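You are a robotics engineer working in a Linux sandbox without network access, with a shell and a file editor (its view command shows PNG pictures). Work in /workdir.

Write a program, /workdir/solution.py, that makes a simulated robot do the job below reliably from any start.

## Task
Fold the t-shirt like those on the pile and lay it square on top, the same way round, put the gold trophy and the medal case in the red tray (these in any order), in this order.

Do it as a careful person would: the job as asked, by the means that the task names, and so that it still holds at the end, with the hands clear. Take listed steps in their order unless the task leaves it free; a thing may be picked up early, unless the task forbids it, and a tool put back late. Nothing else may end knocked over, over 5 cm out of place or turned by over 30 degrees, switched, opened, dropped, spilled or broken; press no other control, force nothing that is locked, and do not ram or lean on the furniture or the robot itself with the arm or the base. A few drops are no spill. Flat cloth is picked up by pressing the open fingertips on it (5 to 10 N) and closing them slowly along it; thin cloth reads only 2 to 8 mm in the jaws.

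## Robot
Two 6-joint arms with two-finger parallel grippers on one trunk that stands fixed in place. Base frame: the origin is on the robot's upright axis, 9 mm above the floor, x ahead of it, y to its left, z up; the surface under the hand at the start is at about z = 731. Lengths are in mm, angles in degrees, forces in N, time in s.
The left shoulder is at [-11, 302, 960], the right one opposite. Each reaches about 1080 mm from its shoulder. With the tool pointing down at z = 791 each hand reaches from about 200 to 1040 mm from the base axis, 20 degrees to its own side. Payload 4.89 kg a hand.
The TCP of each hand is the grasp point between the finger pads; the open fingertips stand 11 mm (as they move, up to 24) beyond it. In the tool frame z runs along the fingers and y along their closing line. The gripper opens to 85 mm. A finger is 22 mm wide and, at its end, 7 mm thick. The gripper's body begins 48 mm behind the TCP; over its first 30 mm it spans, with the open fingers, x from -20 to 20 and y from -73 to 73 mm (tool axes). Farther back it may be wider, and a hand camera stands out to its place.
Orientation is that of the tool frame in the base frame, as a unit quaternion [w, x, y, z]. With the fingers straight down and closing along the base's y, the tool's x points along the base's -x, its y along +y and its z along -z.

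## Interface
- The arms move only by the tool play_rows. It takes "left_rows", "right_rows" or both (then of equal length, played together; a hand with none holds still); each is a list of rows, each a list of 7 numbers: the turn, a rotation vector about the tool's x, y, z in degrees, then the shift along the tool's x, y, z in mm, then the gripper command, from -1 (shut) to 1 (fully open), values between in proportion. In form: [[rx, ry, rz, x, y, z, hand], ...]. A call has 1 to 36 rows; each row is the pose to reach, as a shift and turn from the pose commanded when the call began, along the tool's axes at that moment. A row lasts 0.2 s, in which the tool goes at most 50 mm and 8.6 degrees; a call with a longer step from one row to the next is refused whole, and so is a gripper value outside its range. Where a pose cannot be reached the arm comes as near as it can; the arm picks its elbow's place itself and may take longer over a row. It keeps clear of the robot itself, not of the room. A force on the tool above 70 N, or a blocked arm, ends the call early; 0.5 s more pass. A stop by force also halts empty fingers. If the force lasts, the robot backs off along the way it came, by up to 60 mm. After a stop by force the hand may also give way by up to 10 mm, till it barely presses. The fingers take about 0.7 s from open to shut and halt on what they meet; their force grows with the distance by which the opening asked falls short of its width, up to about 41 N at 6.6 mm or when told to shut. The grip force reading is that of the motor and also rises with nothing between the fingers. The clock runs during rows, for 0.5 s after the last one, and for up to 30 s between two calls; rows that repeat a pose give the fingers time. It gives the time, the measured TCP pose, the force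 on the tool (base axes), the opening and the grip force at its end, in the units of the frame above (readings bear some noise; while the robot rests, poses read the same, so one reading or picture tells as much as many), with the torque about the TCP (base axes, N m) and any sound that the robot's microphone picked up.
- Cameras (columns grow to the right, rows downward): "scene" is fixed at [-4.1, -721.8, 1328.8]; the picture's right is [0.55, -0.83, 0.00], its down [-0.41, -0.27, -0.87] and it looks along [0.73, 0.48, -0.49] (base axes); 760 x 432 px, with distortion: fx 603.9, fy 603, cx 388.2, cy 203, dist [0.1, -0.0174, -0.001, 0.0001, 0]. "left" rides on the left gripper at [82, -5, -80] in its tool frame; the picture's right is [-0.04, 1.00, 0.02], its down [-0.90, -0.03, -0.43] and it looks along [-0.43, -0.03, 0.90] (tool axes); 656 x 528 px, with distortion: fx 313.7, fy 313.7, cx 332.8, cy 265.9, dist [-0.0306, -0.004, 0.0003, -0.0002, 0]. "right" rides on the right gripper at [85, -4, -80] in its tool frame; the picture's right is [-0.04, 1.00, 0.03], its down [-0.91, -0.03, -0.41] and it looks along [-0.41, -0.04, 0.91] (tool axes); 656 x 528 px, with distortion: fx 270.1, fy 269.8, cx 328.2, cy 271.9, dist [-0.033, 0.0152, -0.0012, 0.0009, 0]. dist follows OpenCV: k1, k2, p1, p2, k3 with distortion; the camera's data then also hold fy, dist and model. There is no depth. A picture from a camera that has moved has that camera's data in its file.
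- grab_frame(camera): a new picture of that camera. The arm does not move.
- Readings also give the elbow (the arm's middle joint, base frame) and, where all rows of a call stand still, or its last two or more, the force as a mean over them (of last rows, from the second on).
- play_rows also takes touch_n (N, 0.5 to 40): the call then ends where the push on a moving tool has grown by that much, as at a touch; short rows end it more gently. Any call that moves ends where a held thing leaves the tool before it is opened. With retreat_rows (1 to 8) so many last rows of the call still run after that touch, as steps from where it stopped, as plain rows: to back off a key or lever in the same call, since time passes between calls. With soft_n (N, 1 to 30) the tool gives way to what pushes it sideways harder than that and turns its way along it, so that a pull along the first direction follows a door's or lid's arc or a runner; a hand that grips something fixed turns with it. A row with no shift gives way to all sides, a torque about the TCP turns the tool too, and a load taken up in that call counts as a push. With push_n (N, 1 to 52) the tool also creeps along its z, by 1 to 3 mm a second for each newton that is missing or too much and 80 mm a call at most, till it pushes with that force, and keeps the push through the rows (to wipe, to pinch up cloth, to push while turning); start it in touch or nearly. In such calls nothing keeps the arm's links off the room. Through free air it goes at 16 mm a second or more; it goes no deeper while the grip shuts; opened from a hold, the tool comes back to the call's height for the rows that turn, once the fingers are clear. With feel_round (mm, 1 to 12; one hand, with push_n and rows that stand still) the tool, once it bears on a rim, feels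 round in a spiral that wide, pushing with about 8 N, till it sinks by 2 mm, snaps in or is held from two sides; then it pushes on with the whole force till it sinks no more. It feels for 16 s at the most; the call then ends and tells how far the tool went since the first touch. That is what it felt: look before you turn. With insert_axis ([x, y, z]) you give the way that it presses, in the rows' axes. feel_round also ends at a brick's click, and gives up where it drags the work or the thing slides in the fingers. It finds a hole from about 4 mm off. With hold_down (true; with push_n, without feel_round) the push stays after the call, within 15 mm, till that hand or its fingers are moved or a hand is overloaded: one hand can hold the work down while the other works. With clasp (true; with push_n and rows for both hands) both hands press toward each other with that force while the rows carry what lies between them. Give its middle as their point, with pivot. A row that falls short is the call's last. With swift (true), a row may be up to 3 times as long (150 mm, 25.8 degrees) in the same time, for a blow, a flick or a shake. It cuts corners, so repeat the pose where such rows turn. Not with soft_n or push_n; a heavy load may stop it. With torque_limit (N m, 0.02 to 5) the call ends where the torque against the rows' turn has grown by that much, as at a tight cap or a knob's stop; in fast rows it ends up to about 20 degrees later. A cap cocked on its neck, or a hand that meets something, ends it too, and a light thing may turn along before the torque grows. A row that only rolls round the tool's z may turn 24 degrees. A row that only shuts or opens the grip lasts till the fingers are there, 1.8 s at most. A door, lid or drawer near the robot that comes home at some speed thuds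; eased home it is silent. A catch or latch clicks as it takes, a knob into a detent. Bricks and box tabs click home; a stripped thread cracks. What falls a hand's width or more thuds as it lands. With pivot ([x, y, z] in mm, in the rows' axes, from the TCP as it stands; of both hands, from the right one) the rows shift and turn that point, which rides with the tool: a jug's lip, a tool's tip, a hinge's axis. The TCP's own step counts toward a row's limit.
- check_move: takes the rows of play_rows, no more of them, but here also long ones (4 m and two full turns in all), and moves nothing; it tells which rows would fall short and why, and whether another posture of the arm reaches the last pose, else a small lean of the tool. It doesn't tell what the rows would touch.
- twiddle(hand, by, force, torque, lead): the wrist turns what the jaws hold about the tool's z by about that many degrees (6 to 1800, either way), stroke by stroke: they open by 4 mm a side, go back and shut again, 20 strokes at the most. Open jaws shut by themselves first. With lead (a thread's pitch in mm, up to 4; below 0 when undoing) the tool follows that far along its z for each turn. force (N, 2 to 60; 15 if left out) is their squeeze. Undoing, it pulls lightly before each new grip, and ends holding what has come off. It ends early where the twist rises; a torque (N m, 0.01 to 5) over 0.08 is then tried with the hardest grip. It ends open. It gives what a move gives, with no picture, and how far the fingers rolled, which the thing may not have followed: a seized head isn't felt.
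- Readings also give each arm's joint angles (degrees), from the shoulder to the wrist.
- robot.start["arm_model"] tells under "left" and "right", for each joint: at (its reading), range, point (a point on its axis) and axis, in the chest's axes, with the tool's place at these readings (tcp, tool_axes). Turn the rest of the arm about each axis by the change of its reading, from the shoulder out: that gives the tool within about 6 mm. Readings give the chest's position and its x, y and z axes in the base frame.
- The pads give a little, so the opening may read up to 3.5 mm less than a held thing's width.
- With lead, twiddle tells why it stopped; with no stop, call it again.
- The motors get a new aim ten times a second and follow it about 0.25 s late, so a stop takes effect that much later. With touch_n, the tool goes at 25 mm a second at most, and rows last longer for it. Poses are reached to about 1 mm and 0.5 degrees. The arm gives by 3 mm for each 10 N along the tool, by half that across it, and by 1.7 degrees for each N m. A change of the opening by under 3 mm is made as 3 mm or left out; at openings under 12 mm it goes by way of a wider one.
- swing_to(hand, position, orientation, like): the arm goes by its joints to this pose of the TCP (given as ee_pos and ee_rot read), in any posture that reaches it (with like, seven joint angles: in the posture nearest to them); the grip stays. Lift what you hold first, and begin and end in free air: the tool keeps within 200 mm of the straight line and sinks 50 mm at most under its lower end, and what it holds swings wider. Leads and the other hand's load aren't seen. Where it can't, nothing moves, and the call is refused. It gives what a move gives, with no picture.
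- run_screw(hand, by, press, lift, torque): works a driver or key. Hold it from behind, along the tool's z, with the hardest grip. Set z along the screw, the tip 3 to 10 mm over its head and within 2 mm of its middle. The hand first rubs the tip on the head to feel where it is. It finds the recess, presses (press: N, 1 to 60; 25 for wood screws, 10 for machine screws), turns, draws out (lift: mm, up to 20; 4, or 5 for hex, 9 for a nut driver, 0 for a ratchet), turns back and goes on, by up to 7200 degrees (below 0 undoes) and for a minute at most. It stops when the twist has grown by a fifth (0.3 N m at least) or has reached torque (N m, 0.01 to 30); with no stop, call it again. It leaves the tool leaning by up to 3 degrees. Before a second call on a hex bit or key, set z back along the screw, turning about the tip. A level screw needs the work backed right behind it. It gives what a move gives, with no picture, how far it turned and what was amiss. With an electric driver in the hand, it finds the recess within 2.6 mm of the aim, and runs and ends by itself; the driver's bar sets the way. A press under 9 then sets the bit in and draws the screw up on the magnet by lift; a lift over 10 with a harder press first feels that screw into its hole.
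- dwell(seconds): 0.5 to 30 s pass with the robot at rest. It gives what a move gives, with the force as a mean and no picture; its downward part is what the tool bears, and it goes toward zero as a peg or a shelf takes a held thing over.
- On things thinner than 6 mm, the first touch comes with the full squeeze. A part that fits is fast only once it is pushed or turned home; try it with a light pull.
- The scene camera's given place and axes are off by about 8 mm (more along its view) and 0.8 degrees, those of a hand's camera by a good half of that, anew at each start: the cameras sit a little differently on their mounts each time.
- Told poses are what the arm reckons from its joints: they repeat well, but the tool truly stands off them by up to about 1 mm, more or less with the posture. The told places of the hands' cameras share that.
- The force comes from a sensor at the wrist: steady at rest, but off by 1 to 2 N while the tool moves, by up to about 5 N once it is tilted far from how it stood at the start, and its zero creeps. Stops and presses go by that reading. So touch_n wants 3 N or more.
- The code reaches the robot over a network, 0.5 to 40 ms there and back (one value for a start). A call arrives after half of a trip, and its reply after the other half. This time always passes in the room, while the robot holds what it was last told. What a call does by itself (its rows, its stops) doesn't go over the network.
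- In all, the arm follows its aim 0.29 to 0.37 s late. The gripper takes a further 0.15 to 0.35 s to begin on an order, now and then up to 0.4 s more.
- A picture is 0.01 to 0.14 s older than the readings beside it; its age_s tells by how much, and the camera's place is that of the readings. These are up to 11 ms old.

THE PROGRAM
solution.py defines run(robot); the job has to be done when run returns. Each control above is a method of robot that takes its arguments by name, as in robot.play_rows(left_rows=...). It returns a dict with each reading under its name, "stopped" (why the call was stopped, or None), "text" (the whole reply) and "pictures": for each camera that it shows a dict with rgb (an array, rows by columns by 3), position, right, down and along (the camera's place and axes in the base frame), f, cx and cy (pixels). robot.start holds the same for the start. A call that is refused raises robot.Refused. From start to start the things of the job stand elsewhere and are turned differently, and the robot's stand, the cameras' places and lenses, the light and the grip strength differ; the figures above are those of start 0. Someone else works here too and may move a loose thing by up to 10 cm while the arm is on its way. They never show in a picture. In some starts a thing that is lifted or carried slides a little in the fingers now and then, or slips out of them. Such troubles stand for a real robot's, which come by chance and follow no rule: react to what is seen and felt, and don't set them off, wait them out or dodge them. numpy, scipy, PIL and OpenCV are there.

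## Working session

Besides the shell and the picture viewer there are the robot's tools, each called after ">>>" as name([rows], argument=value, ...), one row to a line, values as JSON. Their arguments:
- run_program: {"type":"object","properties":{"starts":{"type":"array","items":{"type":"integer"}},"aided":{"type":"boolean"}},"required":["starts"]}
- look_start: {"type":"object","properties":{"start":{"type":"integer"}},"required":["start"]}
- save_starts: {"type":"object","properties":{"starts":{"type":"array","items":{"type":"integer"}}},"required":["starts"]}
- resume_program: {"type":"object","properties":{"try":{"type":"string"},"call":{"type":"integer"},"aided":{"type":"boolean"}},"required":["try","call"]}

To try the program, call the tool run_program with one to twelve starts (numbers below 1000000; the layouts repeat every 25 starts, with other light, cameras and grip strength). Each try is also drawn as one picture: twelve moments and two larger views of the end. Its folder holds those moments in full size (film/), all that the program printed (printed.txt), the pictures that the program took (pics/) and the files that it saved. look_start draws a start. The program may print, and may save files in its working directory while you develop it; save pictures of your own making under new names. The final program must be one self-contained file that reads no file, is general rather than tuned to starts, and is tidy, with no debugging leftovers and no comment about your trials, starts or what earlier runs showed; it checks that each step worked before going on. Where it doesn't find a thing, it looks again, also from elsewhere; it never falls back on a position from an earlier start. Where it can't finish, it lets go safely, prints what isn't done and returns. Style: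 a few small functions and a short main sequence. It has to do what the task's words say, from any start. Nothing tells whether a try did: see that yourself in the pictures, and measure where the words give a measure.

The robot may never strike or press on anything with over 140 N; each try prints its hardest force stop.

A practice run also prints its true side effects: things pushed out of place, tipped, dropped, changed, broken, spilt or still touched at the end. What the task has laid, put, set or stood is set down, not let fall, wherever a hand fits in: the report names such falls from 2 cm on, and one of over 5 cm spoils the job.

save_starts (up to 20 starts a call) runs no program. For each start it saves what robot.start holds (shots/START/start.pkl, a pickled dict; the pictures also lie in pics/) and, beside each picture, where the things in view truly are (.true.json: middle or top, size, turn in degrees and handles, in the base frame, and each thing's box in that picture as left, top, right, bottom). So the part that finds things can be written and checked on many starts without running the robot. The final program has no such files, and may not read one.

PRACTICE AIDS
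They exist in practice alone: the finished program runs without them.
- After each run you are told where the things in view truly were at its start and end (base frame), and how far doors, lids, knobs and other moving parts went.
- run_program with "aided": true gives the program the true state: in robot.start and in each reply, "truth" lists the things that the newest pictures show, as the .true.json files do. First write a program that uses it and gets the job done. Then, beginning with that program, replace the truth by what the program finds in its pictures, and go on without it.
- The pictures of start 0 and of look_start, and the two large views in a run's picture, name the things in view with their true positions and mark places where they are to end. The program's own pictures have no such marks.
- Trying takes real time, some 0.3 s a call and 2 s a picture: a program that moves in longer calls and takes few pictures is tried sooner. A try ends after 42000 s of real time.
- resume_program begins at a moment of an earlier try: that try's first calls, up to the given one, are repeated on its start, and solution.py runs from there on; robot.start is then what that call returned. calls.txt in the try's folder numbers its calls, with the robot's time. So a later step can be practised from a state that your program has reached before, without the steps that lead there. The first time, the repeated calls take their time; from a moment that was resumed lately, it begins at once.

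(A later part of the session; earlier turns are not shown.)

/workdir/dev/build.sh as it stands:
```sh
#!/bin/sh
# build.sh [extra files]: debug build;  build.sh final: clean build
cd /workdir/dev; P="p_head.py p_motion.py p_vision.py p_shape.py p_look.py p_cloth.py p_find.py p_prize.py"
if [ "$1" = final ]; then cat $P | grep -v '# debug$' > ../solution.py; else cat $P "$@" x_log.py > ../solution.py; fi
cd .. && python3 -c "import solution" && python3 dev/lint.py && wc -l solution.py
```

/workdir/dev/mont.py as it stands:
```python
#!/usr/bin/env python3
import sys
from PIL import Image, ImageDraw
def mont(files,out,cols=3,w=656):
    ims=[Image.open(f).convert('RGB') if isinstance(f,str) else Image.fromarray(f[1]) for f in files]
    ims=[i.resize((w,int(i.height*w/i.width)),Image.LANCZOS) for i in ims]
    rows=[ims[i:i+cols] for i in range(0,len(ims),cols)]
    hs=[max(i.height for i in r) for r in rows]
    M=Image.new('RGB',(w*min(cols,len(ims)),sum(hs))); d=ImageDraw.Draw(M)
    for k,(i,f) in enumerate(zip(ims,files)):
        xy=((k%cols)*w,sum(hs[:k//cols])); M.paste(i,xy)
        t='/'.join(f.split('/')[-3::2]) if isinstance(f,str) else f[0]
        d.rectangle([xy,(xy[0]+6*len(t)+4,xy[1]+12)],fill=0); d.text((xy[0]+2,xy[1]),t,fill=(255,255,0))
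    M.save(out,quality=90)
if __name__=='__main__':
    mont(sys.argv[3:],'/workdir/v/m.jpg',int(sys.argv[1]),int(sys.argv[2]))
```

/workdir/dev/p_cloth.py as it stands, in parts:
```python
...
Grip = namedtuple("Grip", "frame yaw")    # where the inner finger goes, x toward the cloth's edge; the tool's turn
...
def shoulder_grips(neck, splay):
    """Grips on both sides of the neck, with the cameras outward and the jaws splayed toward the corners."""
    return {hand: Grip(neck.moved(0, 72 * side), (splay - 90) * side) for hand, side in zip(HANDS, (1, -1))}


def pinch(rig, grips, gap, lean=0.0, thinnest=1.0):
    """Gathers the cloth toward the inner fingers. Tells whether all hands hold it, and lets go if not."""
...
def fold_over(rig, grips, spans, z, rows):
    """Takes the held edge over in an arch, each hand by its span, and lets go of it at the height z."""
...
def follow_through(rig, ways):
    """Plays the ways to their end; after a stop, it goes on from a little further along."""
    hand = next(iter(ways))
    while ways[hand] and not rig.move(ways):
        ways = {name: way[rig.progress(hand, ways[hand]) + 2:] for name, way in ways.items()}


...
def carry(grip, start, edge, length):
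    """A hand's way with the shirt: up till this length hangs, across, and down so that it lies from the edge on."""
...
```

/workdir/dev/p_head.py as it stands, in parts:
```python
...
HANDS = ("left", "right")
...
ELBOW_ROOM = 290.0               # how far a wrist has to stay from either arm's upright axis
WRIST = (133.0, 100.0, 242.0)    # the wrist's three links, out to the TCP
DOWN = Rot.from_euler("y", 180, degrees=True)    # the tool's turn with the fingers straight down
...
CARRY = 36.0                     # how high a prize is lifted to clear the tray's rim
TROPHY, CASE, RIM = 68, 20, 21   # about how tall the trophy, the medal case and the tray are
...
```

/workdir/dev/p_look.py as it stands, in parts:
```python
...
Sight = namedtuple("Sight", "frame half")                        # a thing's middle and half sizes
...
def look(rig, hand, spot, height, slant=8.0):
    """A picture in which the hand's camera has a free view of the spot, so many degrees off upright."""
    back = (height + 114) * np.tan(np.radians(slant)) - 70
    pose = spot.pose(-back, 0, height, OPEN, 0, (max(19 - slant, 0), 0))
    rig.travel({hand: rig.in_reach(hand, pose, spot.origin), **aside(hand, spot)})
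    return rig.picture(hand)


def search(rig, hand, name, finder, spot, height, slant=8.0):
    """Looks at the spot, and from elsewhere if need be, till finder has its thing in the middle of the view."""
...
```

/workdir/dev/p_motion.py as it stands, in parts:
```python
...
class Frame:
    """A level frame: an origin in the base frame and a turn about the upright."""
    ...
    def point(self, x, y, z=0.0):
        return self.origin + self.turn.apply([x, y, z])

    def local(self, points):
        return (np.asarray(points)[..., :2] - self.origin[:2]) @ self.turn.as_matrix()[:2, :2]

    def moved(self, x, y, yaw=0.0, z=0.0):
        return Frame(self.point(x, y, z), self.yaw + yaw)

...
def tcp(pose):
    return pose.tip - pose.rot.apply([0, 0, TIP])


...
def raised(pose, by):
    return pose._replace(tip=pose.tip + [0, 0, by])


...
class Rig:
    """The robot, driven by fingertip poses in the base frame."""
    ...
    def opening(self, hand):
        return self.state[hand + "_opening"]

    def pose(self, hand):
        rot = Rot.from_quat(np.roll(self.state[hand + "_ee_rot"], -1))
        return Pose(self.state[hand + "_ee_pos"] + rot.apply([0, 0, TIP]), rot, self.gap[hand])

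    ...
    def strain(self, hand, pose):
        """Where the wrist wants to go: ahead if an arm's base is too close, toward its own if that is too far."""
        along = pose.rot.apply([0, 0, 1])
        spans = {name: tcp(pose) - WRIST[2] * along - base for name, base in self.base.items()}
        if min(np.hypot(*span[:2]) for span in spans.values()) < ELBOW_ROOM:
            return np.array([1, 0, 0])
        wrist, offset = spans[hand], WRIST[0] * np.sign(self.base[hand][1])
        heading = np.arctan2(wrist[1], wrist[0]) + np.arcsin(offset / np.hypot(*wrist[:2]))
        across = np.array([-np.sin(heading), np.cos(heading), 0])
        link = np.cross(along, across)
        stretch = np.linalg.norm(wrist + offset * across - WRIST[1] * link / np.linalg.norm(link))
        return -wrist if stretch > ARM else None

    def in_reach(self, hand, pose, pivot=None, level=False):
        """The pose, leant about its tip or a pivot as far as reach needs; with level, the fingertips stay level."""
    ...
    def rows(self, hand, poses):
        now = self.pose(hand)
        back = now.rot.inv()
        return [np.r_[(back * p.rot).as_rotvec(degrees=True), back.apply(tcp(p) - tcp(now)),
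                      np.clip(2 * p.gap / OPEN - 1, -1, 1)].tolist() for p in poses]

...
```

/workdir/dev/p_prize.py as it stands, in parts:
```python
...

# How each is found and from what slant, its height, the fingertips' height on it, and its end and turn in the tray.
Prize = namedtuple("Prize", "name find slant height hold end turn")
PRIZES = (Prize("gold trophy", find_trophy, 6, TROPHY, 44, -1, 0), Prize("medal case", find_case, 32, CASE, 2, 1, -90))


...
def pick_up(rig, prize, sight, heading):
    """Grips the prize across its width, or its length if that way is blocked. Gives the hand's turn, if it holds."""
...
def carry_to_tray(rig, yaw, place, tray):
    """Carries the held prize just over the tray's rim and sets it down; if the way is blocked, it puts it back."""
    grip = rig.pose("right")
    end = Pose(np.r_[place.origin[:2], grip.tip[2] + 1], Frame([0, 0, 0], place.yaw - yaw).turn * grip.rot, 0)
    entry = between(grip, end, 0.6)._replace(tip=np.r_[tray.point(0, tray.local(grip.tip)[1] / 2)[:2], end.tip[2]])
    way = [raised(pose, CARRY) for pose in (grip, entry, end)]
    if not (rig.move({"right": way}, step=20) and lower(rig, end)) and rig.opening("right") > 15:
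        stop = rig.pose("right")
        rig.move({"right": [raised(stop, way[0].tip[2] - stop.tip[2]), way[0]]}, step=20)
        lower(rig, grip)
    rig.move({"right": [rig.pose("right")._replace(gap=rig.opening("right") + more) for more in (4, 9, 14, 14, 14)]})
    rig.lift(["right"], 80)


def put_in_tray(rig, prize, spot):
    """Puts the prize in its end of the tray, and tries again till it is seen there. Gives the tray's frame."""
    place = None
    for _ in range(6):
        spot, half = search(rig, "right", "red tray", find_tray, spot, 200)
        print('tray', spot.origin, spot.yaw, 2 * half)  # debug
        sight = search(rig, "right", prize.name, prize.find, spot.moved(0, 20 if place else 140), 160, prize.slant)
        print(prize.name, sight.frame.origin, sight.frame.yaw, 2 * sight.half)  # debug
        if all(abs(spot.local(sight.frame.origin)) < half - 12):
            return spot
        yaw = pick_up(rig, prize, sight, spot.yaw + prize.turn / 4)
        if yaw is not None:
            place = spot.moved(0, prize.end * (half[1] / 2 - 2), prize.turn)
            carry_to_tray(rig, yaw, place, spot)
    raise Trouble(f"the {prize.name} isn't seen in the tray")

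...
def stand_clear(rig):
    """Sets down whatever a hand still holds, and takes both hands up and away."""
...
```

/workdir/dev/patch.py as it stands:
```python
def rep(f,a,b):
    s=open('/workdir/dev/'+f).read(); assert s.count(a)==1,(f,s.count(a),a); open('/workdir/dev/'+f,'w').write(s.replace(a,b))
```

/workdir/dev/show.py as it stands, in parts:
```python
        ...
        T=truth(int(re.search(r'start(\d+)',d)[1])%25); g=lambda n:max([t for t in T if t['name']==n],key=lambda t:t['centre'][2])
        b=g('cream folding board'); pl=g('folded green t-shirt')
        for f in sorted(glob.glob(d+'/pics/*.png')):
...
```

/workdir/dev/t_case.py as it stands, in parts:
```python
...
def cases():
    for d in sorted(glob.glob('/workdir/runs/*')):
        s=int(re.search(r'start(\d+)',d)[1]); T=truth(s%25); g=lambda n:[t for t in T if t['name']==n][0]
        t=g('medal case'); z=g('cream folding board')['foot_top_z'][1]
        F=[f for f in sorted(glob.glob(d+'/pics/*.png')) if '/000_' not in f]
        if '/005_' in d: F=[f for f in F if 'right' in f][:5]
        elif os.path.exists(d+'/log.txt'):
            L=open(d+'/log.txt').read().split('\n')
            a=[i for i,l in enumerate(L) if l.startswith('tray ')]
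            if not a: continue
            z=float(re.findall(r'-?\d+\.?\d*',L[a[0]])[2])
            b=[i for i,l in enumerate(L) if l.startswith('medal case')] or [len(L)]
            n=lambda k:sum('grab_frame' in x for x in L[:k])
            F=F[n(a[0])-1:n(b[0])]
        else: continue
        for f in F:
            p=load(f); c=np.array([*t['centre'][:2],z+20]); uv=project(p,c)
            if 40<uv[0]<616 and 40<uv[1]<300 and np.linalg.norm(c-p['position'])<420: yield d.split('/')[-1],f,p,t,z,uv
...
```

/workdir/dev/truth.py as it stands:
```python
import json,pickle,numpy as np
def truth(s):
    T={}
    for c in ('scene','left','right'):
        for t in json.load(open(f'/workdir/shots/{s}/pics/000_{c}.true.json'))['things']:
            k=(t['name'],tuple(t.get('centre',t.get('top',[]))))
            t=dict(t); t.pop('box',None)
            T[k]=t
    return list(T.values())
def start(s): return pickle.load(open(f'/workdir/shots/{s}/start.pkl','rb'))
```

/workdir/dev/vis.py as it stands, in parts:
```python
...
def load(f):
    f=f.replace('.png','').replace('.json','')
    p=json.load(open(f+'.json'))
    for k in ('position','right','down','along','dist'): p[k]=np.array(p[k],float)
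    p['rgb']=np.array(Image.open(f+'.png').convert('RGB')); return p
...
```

```bash
cd /workdir/dev; cat > mk16.py <<'E'
from truth import *
import sys
L=[]
for s in range(25):
    T=truth(s); b=[t for t in T if t['name']=='cream folding board'][0]; p=max((t for t in T if t['name']=='folded green t-shirt'),key=lambda t:t['centre'][2])
    key=[k for k in b if 'turn' in k or 'yaw' in k][0]
    L.append((s,b['centre'][0],b['centre'][1],b['centre'][2]+4,b[key]+90,p['centre'][0],p['centre'][1],p[key]+90))
open('e16.py','w').write(f'''
LAY = {L}
class Dry(Rig):
    def __init__(s, robot):
        super().__init__(robot); s.rec = None
    def pose(s, hand):
        return s.rec[hand][-1] if s.rec else super().pose(hand)
    def begin(s):
        s.rec = None; s.rec = {{h: [s.pose(h)] for h in HANDS}}
    def move(s, ways, step=46.0, **how):
        if not s.rec: return super().move(ways, step, **how)
        if how: ways = {{h: w[-1:] for h, w in ways.items()}}
        n = len(next(iter(ways.values())))
        for i in range(n):
            if n > 30 and i % 2 and i < n - 1: continue
            for h in HANDS: s.rec[h].append(s.in_reach(h, ways[h][i]) if h in ways else s.rec[h][-1])
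        return True
    def press(s, hands, force):
        for h in ("right", "left"): s.move({{h: [raised(s.pose(h), -28)]}})
    def check(s):
        import re
        rec, s.rec = s.rec, None
        t = s.robot.r.check_move(**{{h + "_rows": s.rows(h, rec[h][1:]) for h in HANDS}})["text"]
        return "" if "every row" in t else "; ".join(l[0] + " " + re.sub(r"(; an|; no|\\)).*", "", l.split("short: ")[1])[:130] for l in t.split("\\n") if "short: " in l)
def run(robot):
    rig = Dry(robot); stand_clear(rig)
    for s, x, y, z, yaw, px, py, pyaw in LAY:
        for dx, dy, da in {sys.argv[1]}:
            shirt, pile = Frame([x + dx, y + dy, z], yaw + da), Frame([px, py, z + 31], pyaw)
            for op in ("side-1", "side1", "half", "carry"):
                rig.begin()
                if op[0] == "s":
                    side = int(op[4:]); holds = {{"left": (113, 180), "right": (-203, 139)}}
                    grips = {{hand: Grip(shirt.moved(x, y * side, 90 * side), -90 * side) for hand, (x, y) in holds.items()}}
                    pinch(rig, grips, 42); fold_over(rig, grips, {{hand: 2 * (y - 92) - 4 for hand, (_, y) in holds.items()}}, 14, 14)
                elif op == "half":
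                    grips = shoulder_grips(shirt.moved(222 - 48, 0), 30)
                    pinch(rig, grips, 46); fold_over(rig, grips, dict.fromkeys(HANDS, 450 - 94), 22, 18)
                else:
                    pack = shirt.moved(-122, 0); m = pack.origin
                    start = pack.moved(max(20, 430 - m[0]), np.clip(100 - m[1], -80, 0), 2).moved(108 - 59, 0); grips = shoulder_grips(start, 0)
                    pinch(rig, grips, 61, lean=5)
                    follow_through(rig, {{h: carry(g, start, pile.moved(-102, 0, z=10), 157) for h, g in grips.items()}})
                t = rig.check()
                if t: print("@", s, dx, dy, da, op, t)
''')
E
python3 mk16.py "((0,0,0),(-20,15,4),(-20,-15,-4),(20,-15,-4),(20,15,4))"; ./build.sh e16.py
```

```text
unused set()
rig. begin 838
rig. check 851
long lines [809, 831, 841, 842, 848, 864, 866, 867, 868]
872 solution.py
```

>>> resume_program(try="039_start97", call=1)

```text
start 97: the program ran to its end; ended at 9 s after 501 calls; force stops 0; side effects: none; picture: runs/040_start97/film.png
truly, at the start (base frame, mm): green t-shirt middle [636.0, 221.0, 749.0], its own corners (two of the hem, then the upper outer ends) [[417.0, 38.0, 749.0], [393.0, 370.0, 749.0], [733.0, 481.0, 750.0], [768.0, -23.0, 750.0]], the middle of its top edge [838.0, 235.0, 749.0], 100% lying open; gold trophy middle [761.0, -175.0, 781.0], turned 0.0 degrees; prize tray top [765.0, -293.0, 751.0], turned 92.0 degrees; medal case middle [715.0, -117.0, 757.0], turned 98.0 degrees; folded green t-shirt middle [527.0, -249.0, 779.0], turned -87.0 degrees; folded green t-shirt middle [537.0, -248.0, 758.0], turned -89.0 degrees; white shirt board middle [532.0, -244.0, 744.0], turned -88.0 degrees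; cream folding board middle [630.0, 220.0, 744.0], turned -86.0 degrees; small prize board middle [751.0, -234.0, 744.0], turned -83.0 degrees; red tray middle [765.0, -293.0, 758.0], turned 92.0 degrees
truly, at the end (base frame, mm): green t-shirt middle [636.0, 221.0, 749.0], its own corners (two of the hem, then the upper outer ends) [[417.0, 38.0, 749.0], [393.0, 370.0, 749.0], [733.0, 481.0, 750.0], [768.0, -23.0, 750.0]], the middle of its top edge [838.0, 235.0, 749.0], 100% lying open; gold trophy middle [761.0, -175.0, 781.0], turned 0.0 degrees; prize tray top [765.0, -293.0, 751.0], turned 92.0 degrees; medal case middle [715.0, -117.0, 757.0], turned 98.0 degrees; folded green t-shirt middle [527.0, -249.0, 779.0], turned -87.0 degrees; folded green t-shirt middle [537.0, -248.0, 758.0], turned -89.0 degrees; white shirt board middle [532.0, -244.0, 744.0], turned -88.0 degrees; cream folding board middle [630.0, 220.0, 744.0], turned -86.0 degrees; red tray middle [765.0, -293.0, 758.0], turned 92.0 degrees; small prize board middle [751.0, -234.0, 744.0], turned -83.0 degrees
```

```bash
cd /workdir; sed -e 's/the arm would meet the other arm/ARM/g; s/short by //g; s/ degrees//g' runs/040_start97/log.txt | cut -c1-210 | head -70
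```

```text
#1 t=4.7/2 l[ 520.2  399.5 1028.8] F-0.4 o85.1 r[ 520.7 -400.  1028.9] F0.6 o85.1
@ 9 0 0 0 half r row 29 (row 29: the arm would meet the robot's body; 17.0 mm and 0.0
@ 9 -20 15 4 half r row 24, 25, 26, 27, 28, 29, 30 (row 24: the arm would meet the robot's body; 11.0 mm and 1.0
@ 9 -20 -15 -4 half l row 28, 29, 30 (row 28: the arm would meet the robot's body; 9.0 mm and 0.0; r row 24, 25, 26, 27, 28, 29 (row 24: the arm would meet the robot's body; 18.0 mm and 2.0
```

```bash
cd /workdir; for s in 83 99; do echo == $s; sed -n '/^end/,$p' runs/039_start$s/log.txt | grep -v -E 'grab_frame|l\[' | sed -E 's/([0-9]+\.[0-9])[0-9]+/\1/g; s/\(right hand\): the force on the tool changed by as much as was asked.*/touch/' | cut -c1-200; done
```

```text
== 83
end [-108.   -97.6] [118.5  97.8]
tray [ 838.1 -280.2  746. ] 8.9 [101.  136.8]
gold trophy [805.2 -97.1 746. ] 143.9 [54 40]
#75 t=163.3/1764 r[806.1 -97.2 868.4] F-0.1 o65.6
glance [ 4. -0.]
#77 t=166.2/1767 touch_n=4 r[805.6 -96.8 813.7] F0.1 o65.6
#78 t=168.5/1770 r[805.6 -96.8 813.7] F0.3 o34.8
#79 t=172.0/1773 r[ 842.3 -312.5  851.1] F-1.4 o34.8
#80 t=175.7/1777 touch_n=4 r[ 843.3 -311.6  817.4] F1.2 o34.8 !! stopped in row 15 touch
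#81 t=178.0/1779 r[ 843.3 -311.6  817.3] F0.1 o49.2
#82 t=179.7/1780 r[ 843.4 -311.9  897.5] F-0.5 o49.6
tray [ 838.1 -280.   746. ] 8.6 [100.4 136.1]
gold trophy [ 845.8 -310.2  746. ] 8.6 [54 40]
tray [ 837.7 -280.3  746. ] 8.9 [100.7 136.1]
medal case [853.  -80.2 746. ] 110.9 [52.  41.1]
#95 t=192.7/1794 r[852.8 -80.2 820.5] F1.2 o66.0
glance [ 2.8 -1.9]
#97 t=195.4/1796 touch_n=4 r[853.3 -80.1 772. ] F0.6 o66.0
#98 t=197.9/1799 r[853.3 -80.1 772.1] F0.6 o43.2
#99 t=199.4/1801 r[ 838.  -131.7  808.4] F0.7 o28.1 !! stopped in row 6 (right hand): the held thing left the tool; the commanded pose is now the measured one
#100 t=200.8/1803 r[853.1 -80.  808.1] F-0.2 o0.0
#101 t=203.3/1806 touch_n=4 r[853.1 -79.6 791. ] F2.1 o0.0 !! stopped in row 9 touch
#102 t=205.6/1809 r[854.  -80.3 791.4] F0.4 o14.0
#103 t=207.2/1811 r[853.5 -80.6 870.9] F-0.4 o14.0
tray [ 838.1 -280.   746. ] 9.0 [100.9 136.2]
medal case [848.3 -93.3 746. ] 122.0 [54.  42.7]
#112 t=221.1/1824 r[848.5 -93.5 820.1] F0.0 o67.2
glance [ 2.8 -1. ]
#114 t=223.9/1827 touch_n=4 r[848.3 -93.2 771.9] F-0.1 o67.2
#115 t=226.3/1829 r[848.3 -93.2 772.1] F0.1 o43.2
#116 t=229.0/1833 r[ 833.5 -248.4  808.5] F-0.5 o43.2
#117 t=232.8/1837 touch_n=4 r[ 833.9 -248.4  775.7] F1.2 o43.2 !! stopped in row 15 touch
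#118 t=235.7/1840 r[ 833.  -248.2  776.2] F0.0 o57.2
#119 t=237.3/1841 r[ 833.3 -248.4  855.7] F0.9 o57.2
tray [ 837.9 -280.1  746. ] 9.2 [100.8 135.9]
medal case [ 837.5 -247.2  746. ] 99.2 [56.  44.2]
== 99
end [-105.1  -88.8] [112.7  93.8]
tray [ 640.1 -407.1  743.7] 6.3 [103.1 130.2]
gold trophy [ 611.3 -293.6  743.7] 138.3 [54 40]
#73 t=161.0/1740 r[ 611.8 -293.4  866.1] F0.9 o64.8
glance [0. 0.]
#75 t=164.0/1743 touch_n=4 r[ 611.7 -293.6  811.8] F0.3 o64.8
#76 t=166.3/1746 r[ 611.7 -293.3  811.2] F0.7 o34.0
#77 t=169.2/1749 r[ 643.6 -437.7  849.2] F-0.1 o34.0
#78 t=172.9/1753 touch_n=4 r[ 643.9 -438.   815.4] F1.3 o34.0 !! stopped in row 15 touch
#79 t=175.6/1755 r[ 643.6 -437.5  815.4] F0.6 o48.4
#80 t=177.3/1756 r[ 643.3 -437.4  895.6] F0.1 o48.4
tray [ 639.7 -407.1  743.7] 6.3 [103.2 130.1]
gold trophy [ 644.8 -434.7  743.7] 6.3 [54 40]
tray [ 640.1 -406.9  743.7] 6.4 [103.1 130.1]
medal case [ 674.2 -217.1  743.7] -141.5 [50.  39.5]
#93 t=189.4/1771 r[ 675.  -217.   818.2] F0.4 o64.8
glance [-2.2 -0. ]
#95 t=192.1/1774 touch_n=4 r[ 674.  -217.2  770.1] F0.4 o64.8
#96 t=195.4/1777 r[ 674.1 -217.2  770.2] F0.6 o44.0
#97 t=199.9/1783 r[ 636.4 -376.4  806.2] F-0.6 o44.0
#98 t=202.1/1786 touch_n=4 r[ 636.5 -376.1  792.4] F0.8 o44.0 !! stopped in row 8 touch
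#99 t=206.2/1791 r[ 673.5 -217.5  805.8] F-0.5 o44.0
#100 t=209.9/1795 touch_n=4 r[ 673.7 -217.3  770.8] F0.5 o44.0
#101 t=212.6/1797 r[ 673.6 -217.4  770.8] F0.9 o58.0
#102 t=214.3/1798 r[ 673.5 -217.7  850.5] F0.3 o58.0
tray [ 639.8 -407.4  743.7] 6.3 [103.  130.2]
medal case [ 668.6 -217.5  743.7] 218.0 [50.  39.5]
#111 t=224.7/1808 r[ 668.5 -217.   818.2] F0.4 o65.2
glance [ 0.7 -0.2]
#113 t=227.4/1811 touch_n=4 r[ 668.1 -217.3  769.6] F0.2 o64.8
#114 t=229.8/1813 r[ 668.1 -217.3  769.7] F0.2 o44.0
#115 t=234.3/1818 r[ 636.9 -377.7  805.6] F-0.2 o44.0
#116 t=237.9/1822 touch_n=4 r[ 636.2 -376.7  773.5] F0.6 o44.0 !! stopped in row 14 touch
#117 t=240.6/1824 r[ 636.2 -376.6  773.5] F-0.4 o57.6
#118 t=242.3/1825 r[ 636.5 -377.   853.7] F-0.2 o57.6
tray [ 639.5 -407.   743.7] 6.5 [103.1 129.9]
medal case [ 638.8 -374.4  743.7] 96.5 [56.  44.2]
```

```bash
cd /workdir; grep -l 'left the tool' runs/*/log.txt; python3 - <<'E'
import glob,re,os
for d in sorted(glob.glob('runs/027_*')+glob.glob('runs/030_*')):
    F=[f for f in sorted(glob.glob(d+'/pics/*.png')) if '/000_' not in f]
    k=max(i for i,f in enumerate(F) if 'left' in f)
    C=[int(l.split()[0]) for l in open(d+'/calls.txt') if 'grab' in l]
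    print(d[5:],[b-a-1 for a,b in zip(C[k:],C[k+1:]) if b-a>2],end='; ')
E
cd dev; python3 - <<'E'
from truth import *
print([t for t in truth(8) if t['name'] in('gold trophy','medal case','red tray')])
print(sorted(round(max(t['size'][:2])) for s in range(25) for t in truth(s) if t['name']=='red tray'))
E
```

```text
runs/007_start10/log.txt
runs/007_start17/log.txt
runs/007_start20/log.txt
runs/007_start6/log.txt
runs/008_start12/log.txt
runs/008_start14/log.txt
runs/008_start16/log.txt
runs/012_start10/log.txt
runs/012_start17/log.txt
runs/012_start9/log.txt
runs/039_start83/log.txt
027_start76 [8, 7, 3, 7]; 027_start77 [8, 9, 7, 7]; 027_start78 [8, 7, 7]; 027_start81 [8, 7, 7]; 027_start84 [8, 6, 7, 7]; 027_start85 [8, 7, 7]; 027_start88 [8, 7, 7]; 027_start92 [8, 7, 7]; 027_start93 []; 027_start95 [8, 7, 7]; 027_start96 [8, 7, 7]; 027_start98 [8, 7, 7]; 030_start118 [8, 7, 7]; 030_start75 [8, 7, 7]; 030_start79 [8, 7, 7]; 030_start80 []; 030_start82 [8, 7, 7]; 030_start83 [8]; 030_start86 [8, 7, 7]; 030_start87 [8, 7, 7]; 030_start89 [8, 7, 7]; 030_start90 [8, 7, 7]; 030_start91 [8, 7, 7]; 030_start94 [8, 7, 7]; [{'name': 'gold trophy', 'centre': [805.0, -98.0, 782.0], 'size': [38.0, 38.0, 72.0], 'yaw': 142.0, 'tilt': 0, 'foot_top_z': [746.0, 818.0]}, {'name': 'medal case', 'centre': [850.0, -82.0, 756.0], 'size': [43.0, 55.0, 21.0], 'yaw': -160.0, 'tilt': 0, 'foot_top_z': [746.0, 766.0]}, {'name': 'red tray', 'centre': [837.0, -281.0, 756.0], 'size': [137.0, 102.0, 21.0], 'yaw': 99.0, 'tilt': 0, 'foot_top_z': [746.0, 767.0]}]
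[132, 133, 136, 137, 137, 137, 137, 138, 138, 138, 138, 139, 143, 143, 144, 145, 146, 147, 147, 147, 148, 149, 149, 151, 151]
```

```bash
cd /workdir/dev; grep -h 'left the tool' ../runs/012_start{10,17,9}/log.txt | cut -c1-200 | head -3; python3 - <<'E'
from patch import rep
rep('p_head.py','''WRIST = (133''','''TRUNK_ROOM = 150.0               # and how far ahead of the trunk's
WRIST = (133''')
rep('p_motion.py','''ahead if an arm's base is too close, toward its own if that is too far."""
        along = pose.rot.apply([0, 0, 1])
        spans = {name: tcp(pose) - WRIST[2] * along - base for name, base in self.base.items()}
        if min(np.hypot(*span[:2]) for span in spans.values()) < ELBOW_ROOM:
            return np.array([1, 0, 0])
        wrist, offset = spans[hand], WRIST[0] * np.sign(self.base[hand][1])
        heading = np.arctan2(wrist[1], wrist[0]) + np.arcsin(offset / np.hypot(*wrist[:2]))
''','''ahead if the robot is too close, toward its arm's base if that is too far."""
        along = pose.rot.apply([0, 0, 1])
        wrist = tcp(pose) - WRIST[2] * along
        if wrist[0] < TRUNK_ROOM or min(np.hypot(*(wrist - base)[:2]) for base in self.base.values()) < ELBOW_ROOM:
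            return np.array([1, 0, 0])
        span, offset = wrist - self.base[hand], WRIST[0] * np.sign(self.base[hand][1])
        heading = np.arctan2(span[1], span[0]) + np.arcsin(offset / np.hypot(*span[:2]))
''')
rep('p_motion.py','''np.linalg.norm(wrist + offset * across''','''np.linalg.norm(span + offset * across''')
rep('p_motion.py','''return -wrist if''','''return -span if''')
rep('p_motion.py','''    def pose(self, hand):''','''    def dropped(self):
        return "left the tool" in self.state["text"]

    def pose(self, hand):''')
rep('p_prize.py','''and rig.opening("right") > 15:''','''and not rig.dropped():''')
rep('p_prize.py','''and its end and turn in the tray.
Prize = namedtuple("Prize", "name find slant height hold end turn")
PRIZES = (Prize("gold trophy", find_trophy, 6, TROPHY, 44, -1, 0), Prize("medal case", find_case, 32, CASE, 2, 1, -90))
''','''and where and how it
# goes in the tray: how far toward an end, as a share of half the tray's length, and with what turn.
Prize = namedtuple("Prize", "name find slant height hold end turn")
PRIZES = (Prize("gold trophy", find_trophy, 6, TROPHY, 44, -0.5, 0),
          Prize("medal case", find_case, 32, CASE, 2, 0.43, -90))
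''')
rep('p_prize.py','''prize.end * (half[1] / 2 - 2)''','''prize.end * half[1]''')
rep('p_prize.py','''        if all(abs(spot.local(sight.frame.origin)) < half - 12):
''','''        at = spot.local(sight.frame.origin)
        if all(abs(at) < half - 12) and at[1] / (prize.end * half[1]) > 0.6:
''')
E
cat > e17.py <<'E'

def run(robot):
    rig = Rig(robot); prize = PRIZES[0]
    T = lambda name: [t for t in rig.robot.grab_frame(camera="right")["truth"] if t["name"] == name][0]
    t = T("red tray"); spot = Frame([*t["centre"][:2], t["foot_top_z"][0]], 0)
    spot, half = search(rig, "right", "red tray", find_tray, spot, 200)
    for k in range(8):
        look(rig, "right", spot.moved(0, 100), 160, 6); t = T("gold trophy"); print("@", t, spot.local(np.array(t["centre"])), half)
        if t["tilt"] > 20: break
        sight = Sight(Frame([*t["centre"][:2], spot.origin[2]], t["yaw"]), np.array([27, 20]))
        if pick_up(rig, prize, sight, spot.yaw) is None: continue
        up = raised(rig.pose("right"), CARRY); y = spot.local(up.tip)[1]
        end = up._replace(tip=np.r_[spot.point(0, y - 20)[:2], up.tip[2]])
        rig.move({"right": [up, end] + [end._replace(gap=60)] * 4 + [raised(end._replace(gap=60), 60)]}, step=20)
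E
./build.sh e17.py; grep -B3 '^end' ../runs/039_start97/log.txt | cut -c1-60
```

```text
#61 t=131.8/1183 l[466.6  33.9 803.6] F-0.7 o85.3 !! stopped in row 4 (left hand): the held thing left the tool; the commanded pose is now the measured one
#56 t=123.7/1136 l[496.   25.5 806.6] F-0.2 o85.2 !! stopped in row 4 (left hand): the held thing left the tool; the commanded pose is now the measured one
#63 t=135.3/1236 l[468.8 137.3 811.3] F-0.2 o85.2 !! stopped in row 4 (left hand): the held thing left the tool; the commanded pose is now the measured one
unused set()
long lines [822, 840, 842, 843, 844]
848 solution.py
#67 t=153.1/1606 l[ 519.5  399.9 1030.1] F0.0 o85.1 r[ 550.9
#68 grab_frame right
pile [ 527.4 -247.8  803.4] 4.215908807586166 [221.2 186.7]
end [-109.6 -100.3] [112.   96.9]
```

>>> resume_program(try="039_start97", call=69, aided=true)

```text
start 97: the program ran to its end; ended at 182 s after 22 calls; force stops 0; side effects: gold trophy was let fall 5 cm into its place; picture: runs/041_start97/film.png
truly, at the start (base frame, mm): green t-shirt middle [636.0, 221.0, 749.0], its own corners (two of the hem, then the upper outer ends) [[417.0, 38.0, 749.0], [393.0, 370.0, 749.0], [733.0, 481.0, 750.0], [768.0, -23.0, 750.0]], the middle of its top edge [838.0, 235.0, 749.0], 100% lying open; gold trophy middle [761.0, -175.0, 781.0], turned 0.0 degrees; prize tray top [765.0, -293.0, 751.0], turned 92.0 degrees; medal case middle [715.0, -117.0, 757.0], turned 98.0 degrees; folded green t-shirt middle [527.0, -249.0, 779.0], turned -87.0 degrees; folded green t-shirt middle [537.0, -248.0, 758.0], turned -89.0 degrees; white shirt board middle [532.0, -244.0, 744.0], turned -88.0 degrees; cream folding board middle [630.0, 220.0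, 744.0], turned -86.0 degrees; small prize board middle [751.0, -234.0, 744.0], turned -83.0 degrees; red tray middle [765.0, -293.0, 758.0], turned 92.0 degrees
truly, at the end (base frame, mm): green t-shirt middle [516.0, -249.0, 802.0], its own corners (two of the hem, then the upper outer ends) [[625.0, -203.0, 806.0], [630.0, -281.0, 800.0], [514.0, -302.0, 798.0], [495.0, -233.0, 794.0]], the middle of its top edge [620.0, -237.0, 796.0], 27% lying open; gold trophy middle [763.0, -164.0, 766.0], turned 3.0 degrees; prize tray top [766.0, -293.0, 751.0], turned 92.0 degrees; medal case middle [714.0, -114.0, 757.0], turned 103.0 degrees; small prize board middle [751.0, -234.0, 744.0], turned -83.0 degrees; red tray middle [766.0, -293.0, 758.0], turned 92.0 degrees; orange duster middle [921.0, -265.0, 766.0], its own corners [[935.0, -248.0, 748.0], [1002.0, -319.0, 751.0], [965.0, -230.0, 804.0], [818.0, -166.0, 769.0]], 32% lying open; blue dish middle [951.0, -270.0, 756.0], turned -85.0 degrees; folded green t-shirt middle [528.0, -249.0, 779.0], turned -87.0 degrees; folded green t-shirt middle [537.0, -248.0, 758.0], turned -89.0 degrees; white shirt board middle [532.0, -244.0, 744.0], turned -88.0 degrees; cream folding board middle [630.0, 220.0, 744.0], turned -86.0 degrees
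```

```bash
cd /workdir; grep -E '^@' runs/041_start97/log.txt | cut -c1-260; cd dev; python3 - <<'E'
from vis import *
F=sorted(glob.glob('/workdir/runs/041_start97/pics/*.png'))
mont([(f[-13:],load(f)['rgb'][60:400,160:500]) for f in F[-7::3]],'/workdir/v/m.jpg',3,420)
E
```

```text
@ {'name': 'gold trophy', 'centre': [761.0, -175.0, 781.0], 'size': [39.0, 39.0, 67.0], 'yaw': 0.0, 'tilt': 0, 'foot_top_z': [747.0, 814.0]} [ -0.7 120.1] [50.4 74.8]
@ {'name': 'gold trophy', 'centre': [761.0, -198.0, 781.0], 'size': [39.0, 39.0, 67.0], 'yaw': 2.0, 'tilt': 0, 'foot_top_z': [747.0, 814.0]} [-1.6 97.1] [50.4 74.8]
@ {'name': 'gold trophy', 'centre': [763.0, -164.0, 766.0], 'size': [39.0, 39.0, 67.0], 'yaw': 3.0, 'tilt': 91, 'foot_top_z': [746.0, 787.0]} [  1.8 131. ] [50.4 74.8]
```

View /workdir/v/m.jpg

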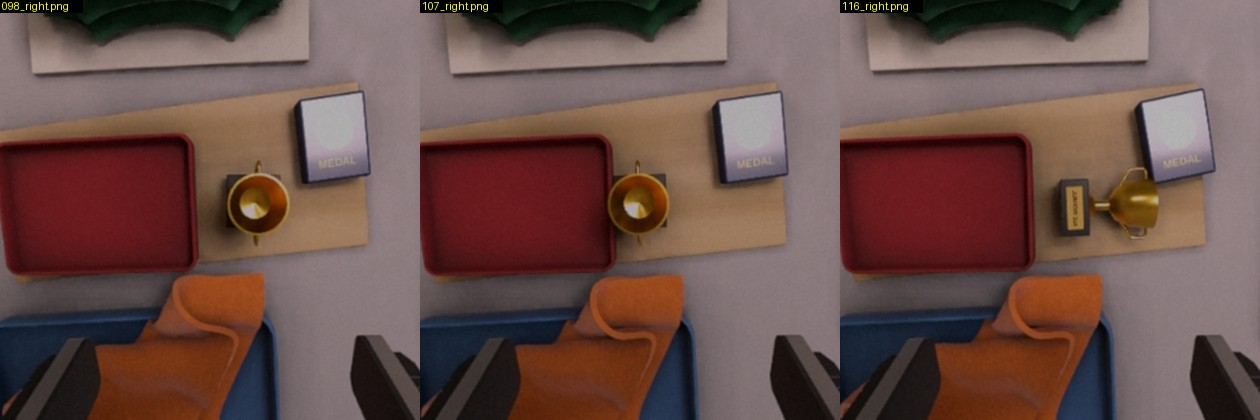

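```bash
cd /workdir/dev && cat build.sh && wc -l p_*.py && cat p_head.py p_motion.py
```

```text
#!/bin/sh
# build.sh [extra files]: debug build;  build.sh final: clean build
cd /workdir/dev; P="p_head.py p_motion.py p_vision.py p_shape.py p_look.py p_cloth.py p_find.py p_prize.py"
if [ "$1" = final ]; then cat $P | grep -v '# debug$' > ../solution.py; else cat $P "$@" x_log.py > ../solution.py; fi
cd .. && python3 -c "import solution" && python3 dev/lint.py && wc -l solution.py
  227 p_cloth.py
   61 p_find.py
   31 p_head.py
   71 p_look.py
  160 p_motion.py
  103 p_prize.py
   43 p_shape.py
  118 p_vision.py
  814 total
"""Folds a t-shirt onto its pile, then puts a trophy and a medal case into a tray."""
from collections import namedtuple

import cv2
import numpy as np
from scipy.ndimage import gaussian_filter1d, gaussian_gradient_magnitude, map_coordinates, median_filter
from scipy.optimize import least_squares
from scipy.spatial import cKDTree
from scipy.spatial.transform import Rotation as Rot

HANDS = ("left", "right")
OPEN = 85.0                      # the widest opening of the jaws
TIP = 24.0                       # how far the shut fingertips stand beyond the TCP
ARM = 800.0                      # the usable stretch of upper arm and forearm
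ELBOW_ROOM = 290.0               # how far a wrist has to stay from either arm's upright axis
TRUNK_ROOM = 150.0               # and how far ahead of the trunk's
WRIST = (133.0, 100.0, 242.0)    # the wrist's three links, out to the TCP
DOWN = Rot.from_euler("y", 180, degrees=True)    # the tool's turn with the fingers straight down
TABLE = 745.0                    # the rough height of the work, till it has been felt
CRUISE = {"left": 160, "right": 120}    # how high the hands travel over it; the right arm passes under the left
CLOTH = 3.0                      # the height of the flat shirt's outline over the board
PILE_RIM = 31.0                  # the height of the pile's outline over the board
PILE_TOP = 10.0                  # the height of its top over that outline
CARRY = 36.0                     # how high a prize is lifted to clear the tray's rim
TROPHY, CASE, RIM = 68, 20, 21   # about how tall the trophy, the medal case and the tray are
CASE_WIDTH = 0.79                # the case's width as a share of its length
DISC = 0.16                      # how far the disc on its lid is off the middle, as a share of half its length

# Half the outline of a spread t-shirt, from the hem's middle to the neck; x runs toward the neck.
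HALF_SHIRT = np.array([(-227, 0), (-227, 167), (32, 169), (21, 204), (110, 259), (167, 171), (210, 69),
                       (223, 52), (211, 24), (208, 0)], float)

# ---------------------------------------------------------------- moving

class Trouble(Exception):
    """A step that could not be done."""


Pose = namedtuple("Pose", "tip rot gap")    # the shut fingertips' place, the tool's turn, the opening


class Frame:
    """A level frame: an origin in the base frame and a turn about the upright."""

    def __init__(self, origin, yaw):
        self.origin, self.yaw = np.array(origin, float), yaw
        self.turn = Rot.from_euler("z", yaw, degrees=True)

    def point(self, x, y, z=0.0):
        return self.origin + self.turn.apply([x, y, z])

    def local(self, points):
        return (np.asarray(points)[..., :2] - self.origin[:2]) @ self.turn.as_matrix()[:2, :2]

    def moved(self, x, y, yaw=0.0, z=0.0):
        return Frame(self.point(x, y, z), self.yaw + yaw)

    def pose(self, x, y, z, gap, yaw=0.0, lean=(0.0, 0.0)):
        """Fingers down at this point; the wrist leans toward the level vector lean, in degrees."""
        tilt = Rot.from_rotvec([-lean[1], lean[0], 0], degrees=True)
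        return Pose(self.point(x, y, z), self.turn * tilt * Rot.from_euler("yz", [180, yaw], degrees=True), gap)


def tcp(pose):
    return pose.tip - pose.rot.apply([0, 0, TIP])


def twist(pose):
    """The tool's turn from straight down. Going by it never winds the wrist up."""
    return (pose.rot * DOWN).as_rotvec(degrees=True)


def between(a, b, share):
    rot = Rot.from_rotvec(twist(a) + (twist(b) - twist(a)) * share, degrees=True) * DOWN
    return Pose(a.tip + (b.tip - a.tip) * share, rot, a.gap + (b.gap - a.gap) * share)


def raised(pose, by):
    return pose._replace(tip=pose.tip + [0, 0, by])


def rows_needed(a, b, step):
    way = max(np.linalg.norm(tcp(a) - tcp(b)), np.linalg.norm(a.tip - b.tip))
    return 1 + int(max(way / step, np.linalg.norm(twist(a) - twist(b)) / 8))


def turned_near(angle, wanted, period):
    """The angle plus so many periods that it comes nearest to the wanted one."""
    return angle + period * round((wanted - angle) / period)


class Rig:
    """The robot, driven by fingertip poses in the base frame."""

    def __init__(self, robot):
        self.robot, self.state = robot, robot.start
        self.gap = {hand: self.opening(hand) for hand in HANDS}
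        self.fix = {hand: np.zeros(6) for hand in HANDS}
        self.base = {hand: np.add(robot.start["arm_model"][hand]["point"][0], robot.start["chest position"])
                     for hand in HANDS}

    def opening(self, hand):
        return self.state[hand + "_opening"]

    def dropped(self):
        return "left the tool" in self.state["text"]

    def pose(self, hand):
        rot = Rot.from_quat(np.roll(self.state[hand + "_ee_rot"], -1))
        return Pose(self.state[hand + "_ee_pos"] + rot.apply([0, 0, TIP]), rot, self.gap[hand])

    def picture(self, hand):
        return remounted(self.robot.grab_frame(camera=hand)["pictures"][hand], self.fix[hand])

    def strain(self, hand, pose):
        """Where the wrist wants to go: ahead if the robot is too close, toward its arm's base if that is too far."""
        along = pose.rot.apply([0, 0, 1])
        wrist = tcp(pose) - WRIST[2] * along
        if wrist[0] < TRUNK_ROOM or min(np.hypot(*(wrist - base)[:2]) for base in self.base.values()) < ELBOW_ROOM:
            return np.array([1, 0, 0])
        span, offset = wrist - self.base[hand], WRIST[0] * np.sign(self.base[hand][1])
        heading = np.arctan2(span[1], span[0]) + np.arcsin(offset / np.hypot(*span[:2]))
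        across = np.array([-np.sin(heading), np.cos(heading), 0])
        link = np.cross(along, across)
        stretch = np.linalg.norm(span + offset * across - WRIST[1] * link / np.linalg.norm(link))
        return -span if stretch > ARM else None

    def in_reach(self, hand, pose, pivot=None, level=False):
        """The pose, leant about its tip or a pivot as far as reach needs; with level, the fingertips stay level."""
        toward = self.strain(hand, pose)
        if toward is None:
            return pose
        pivot = pose.tip if pivot is None else pivot
        axis = np.cross([0, 0, 1], toward)
        if level:
            closing = pose.rot.apply([0, 1, 0])
            axis = closing * np.sign(closing @ axis)
        for lean in range(32):
            turn = Rot.from_rotvec(axis / np.linalg.norm(axis) * lean, degrees=True)
            leant = Pose(pivot + turn.apply(pose.tip - pivot), turn * pose.rot, pose.gap)
            if self.strain(hand, leant) is None:
                break
        return leant

    def rows(self, hand, poses):
        now = self.pose(hand)
        back = now.rot.inv()
        return [np.r_[(back * p.rot).as_rotvec(degrees=True), back.apply(tcp(p) - tcp(now)),
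                      np.clip(2 * p.gap / OPEN - 1, -1, 1)].tolist() for p in poses]

    def progress(self, hand, way):
        """The number of the way's pose that the hand is nearest to."""
        return np.argmin(np.linalg.norm([pose.tip for pose in way] - self.pose(hand).tip, axis=1))

    def move(self, ways, step=46.0, **how):
        """Takes the hands through their poses together, a row or more for each. Tells whether they got through."""
        paths = {hand: [self.pose(hand)] for hand in ways}
        for aims in zip(*ways.values()):
            legs = {hand: (paths[hand][-1], self.in_reach(hand, aim)) for hand, aim in zip(ways, aims)}
            count = max(rows_needed(a, b, step) for a, b in legs.values())
            for hand, (a, b) in legs.items():
                paths[hand] += [between(a, b, (i + 1) / count) for i in range(count)]
        for first in range(1, max(map(len, paths.values())), 36):
            parts = {hand: path[first:first + 36] for hand, path in paths.items()}
            self.state = self.robot.play_rows(**{hand + "_rows": self.rows(hand, parts[hand]) for hand in ways}, **how)
            if self.state["stopped"] or "out of reach" in self.state["text"]:
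                self.gap.update({hand: part[self.progress(hand, part)].gap for hand, part in parts.items()})
                return False
            self.gap.update({hand: part[-1].gap for hand, part in parts.items()})
        return True

    def travel(self, aims):
        """Takes the hands up over all that stands on the table, across, and down to these poses."""
        def way(hand):
            now, aim = self.pose(hand), aims[hand]
            if np.hypot(*(now.tip - aim.tip)[:2]) < 50:
                return [aim] * 3
            return [raised(pose, max(0, TABLE + CRUISE[hand] - pose.tip[2])) for pose in (now, aim)] + [aim]

        return (self.move({hand: way(hand) for hand in aims})
                or all([self.move({hand: way(hand)}) for hand in [*aims, *aims]][len(aims):]))

    def lift(self, hands, by, step=20.0):
        return self.move({hand: [raised(self.pose(hand), by)] for hand in hands}, step)

    def press(self, hands, force):
        """Lowers the hands till they touch, the right one first, then lets them bear down with this force."""
        for hand in sorted(hands, reverse=True):
            if self.move({hand: [raised(self.pose(hand), -60)]}, step=4.5, touch_n=3):
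                raise Trouble("nothing is felt under the fingers")
        self.move({hand: [self.pose(hand)] * 6 for hand in hands}, push_n=force)
```

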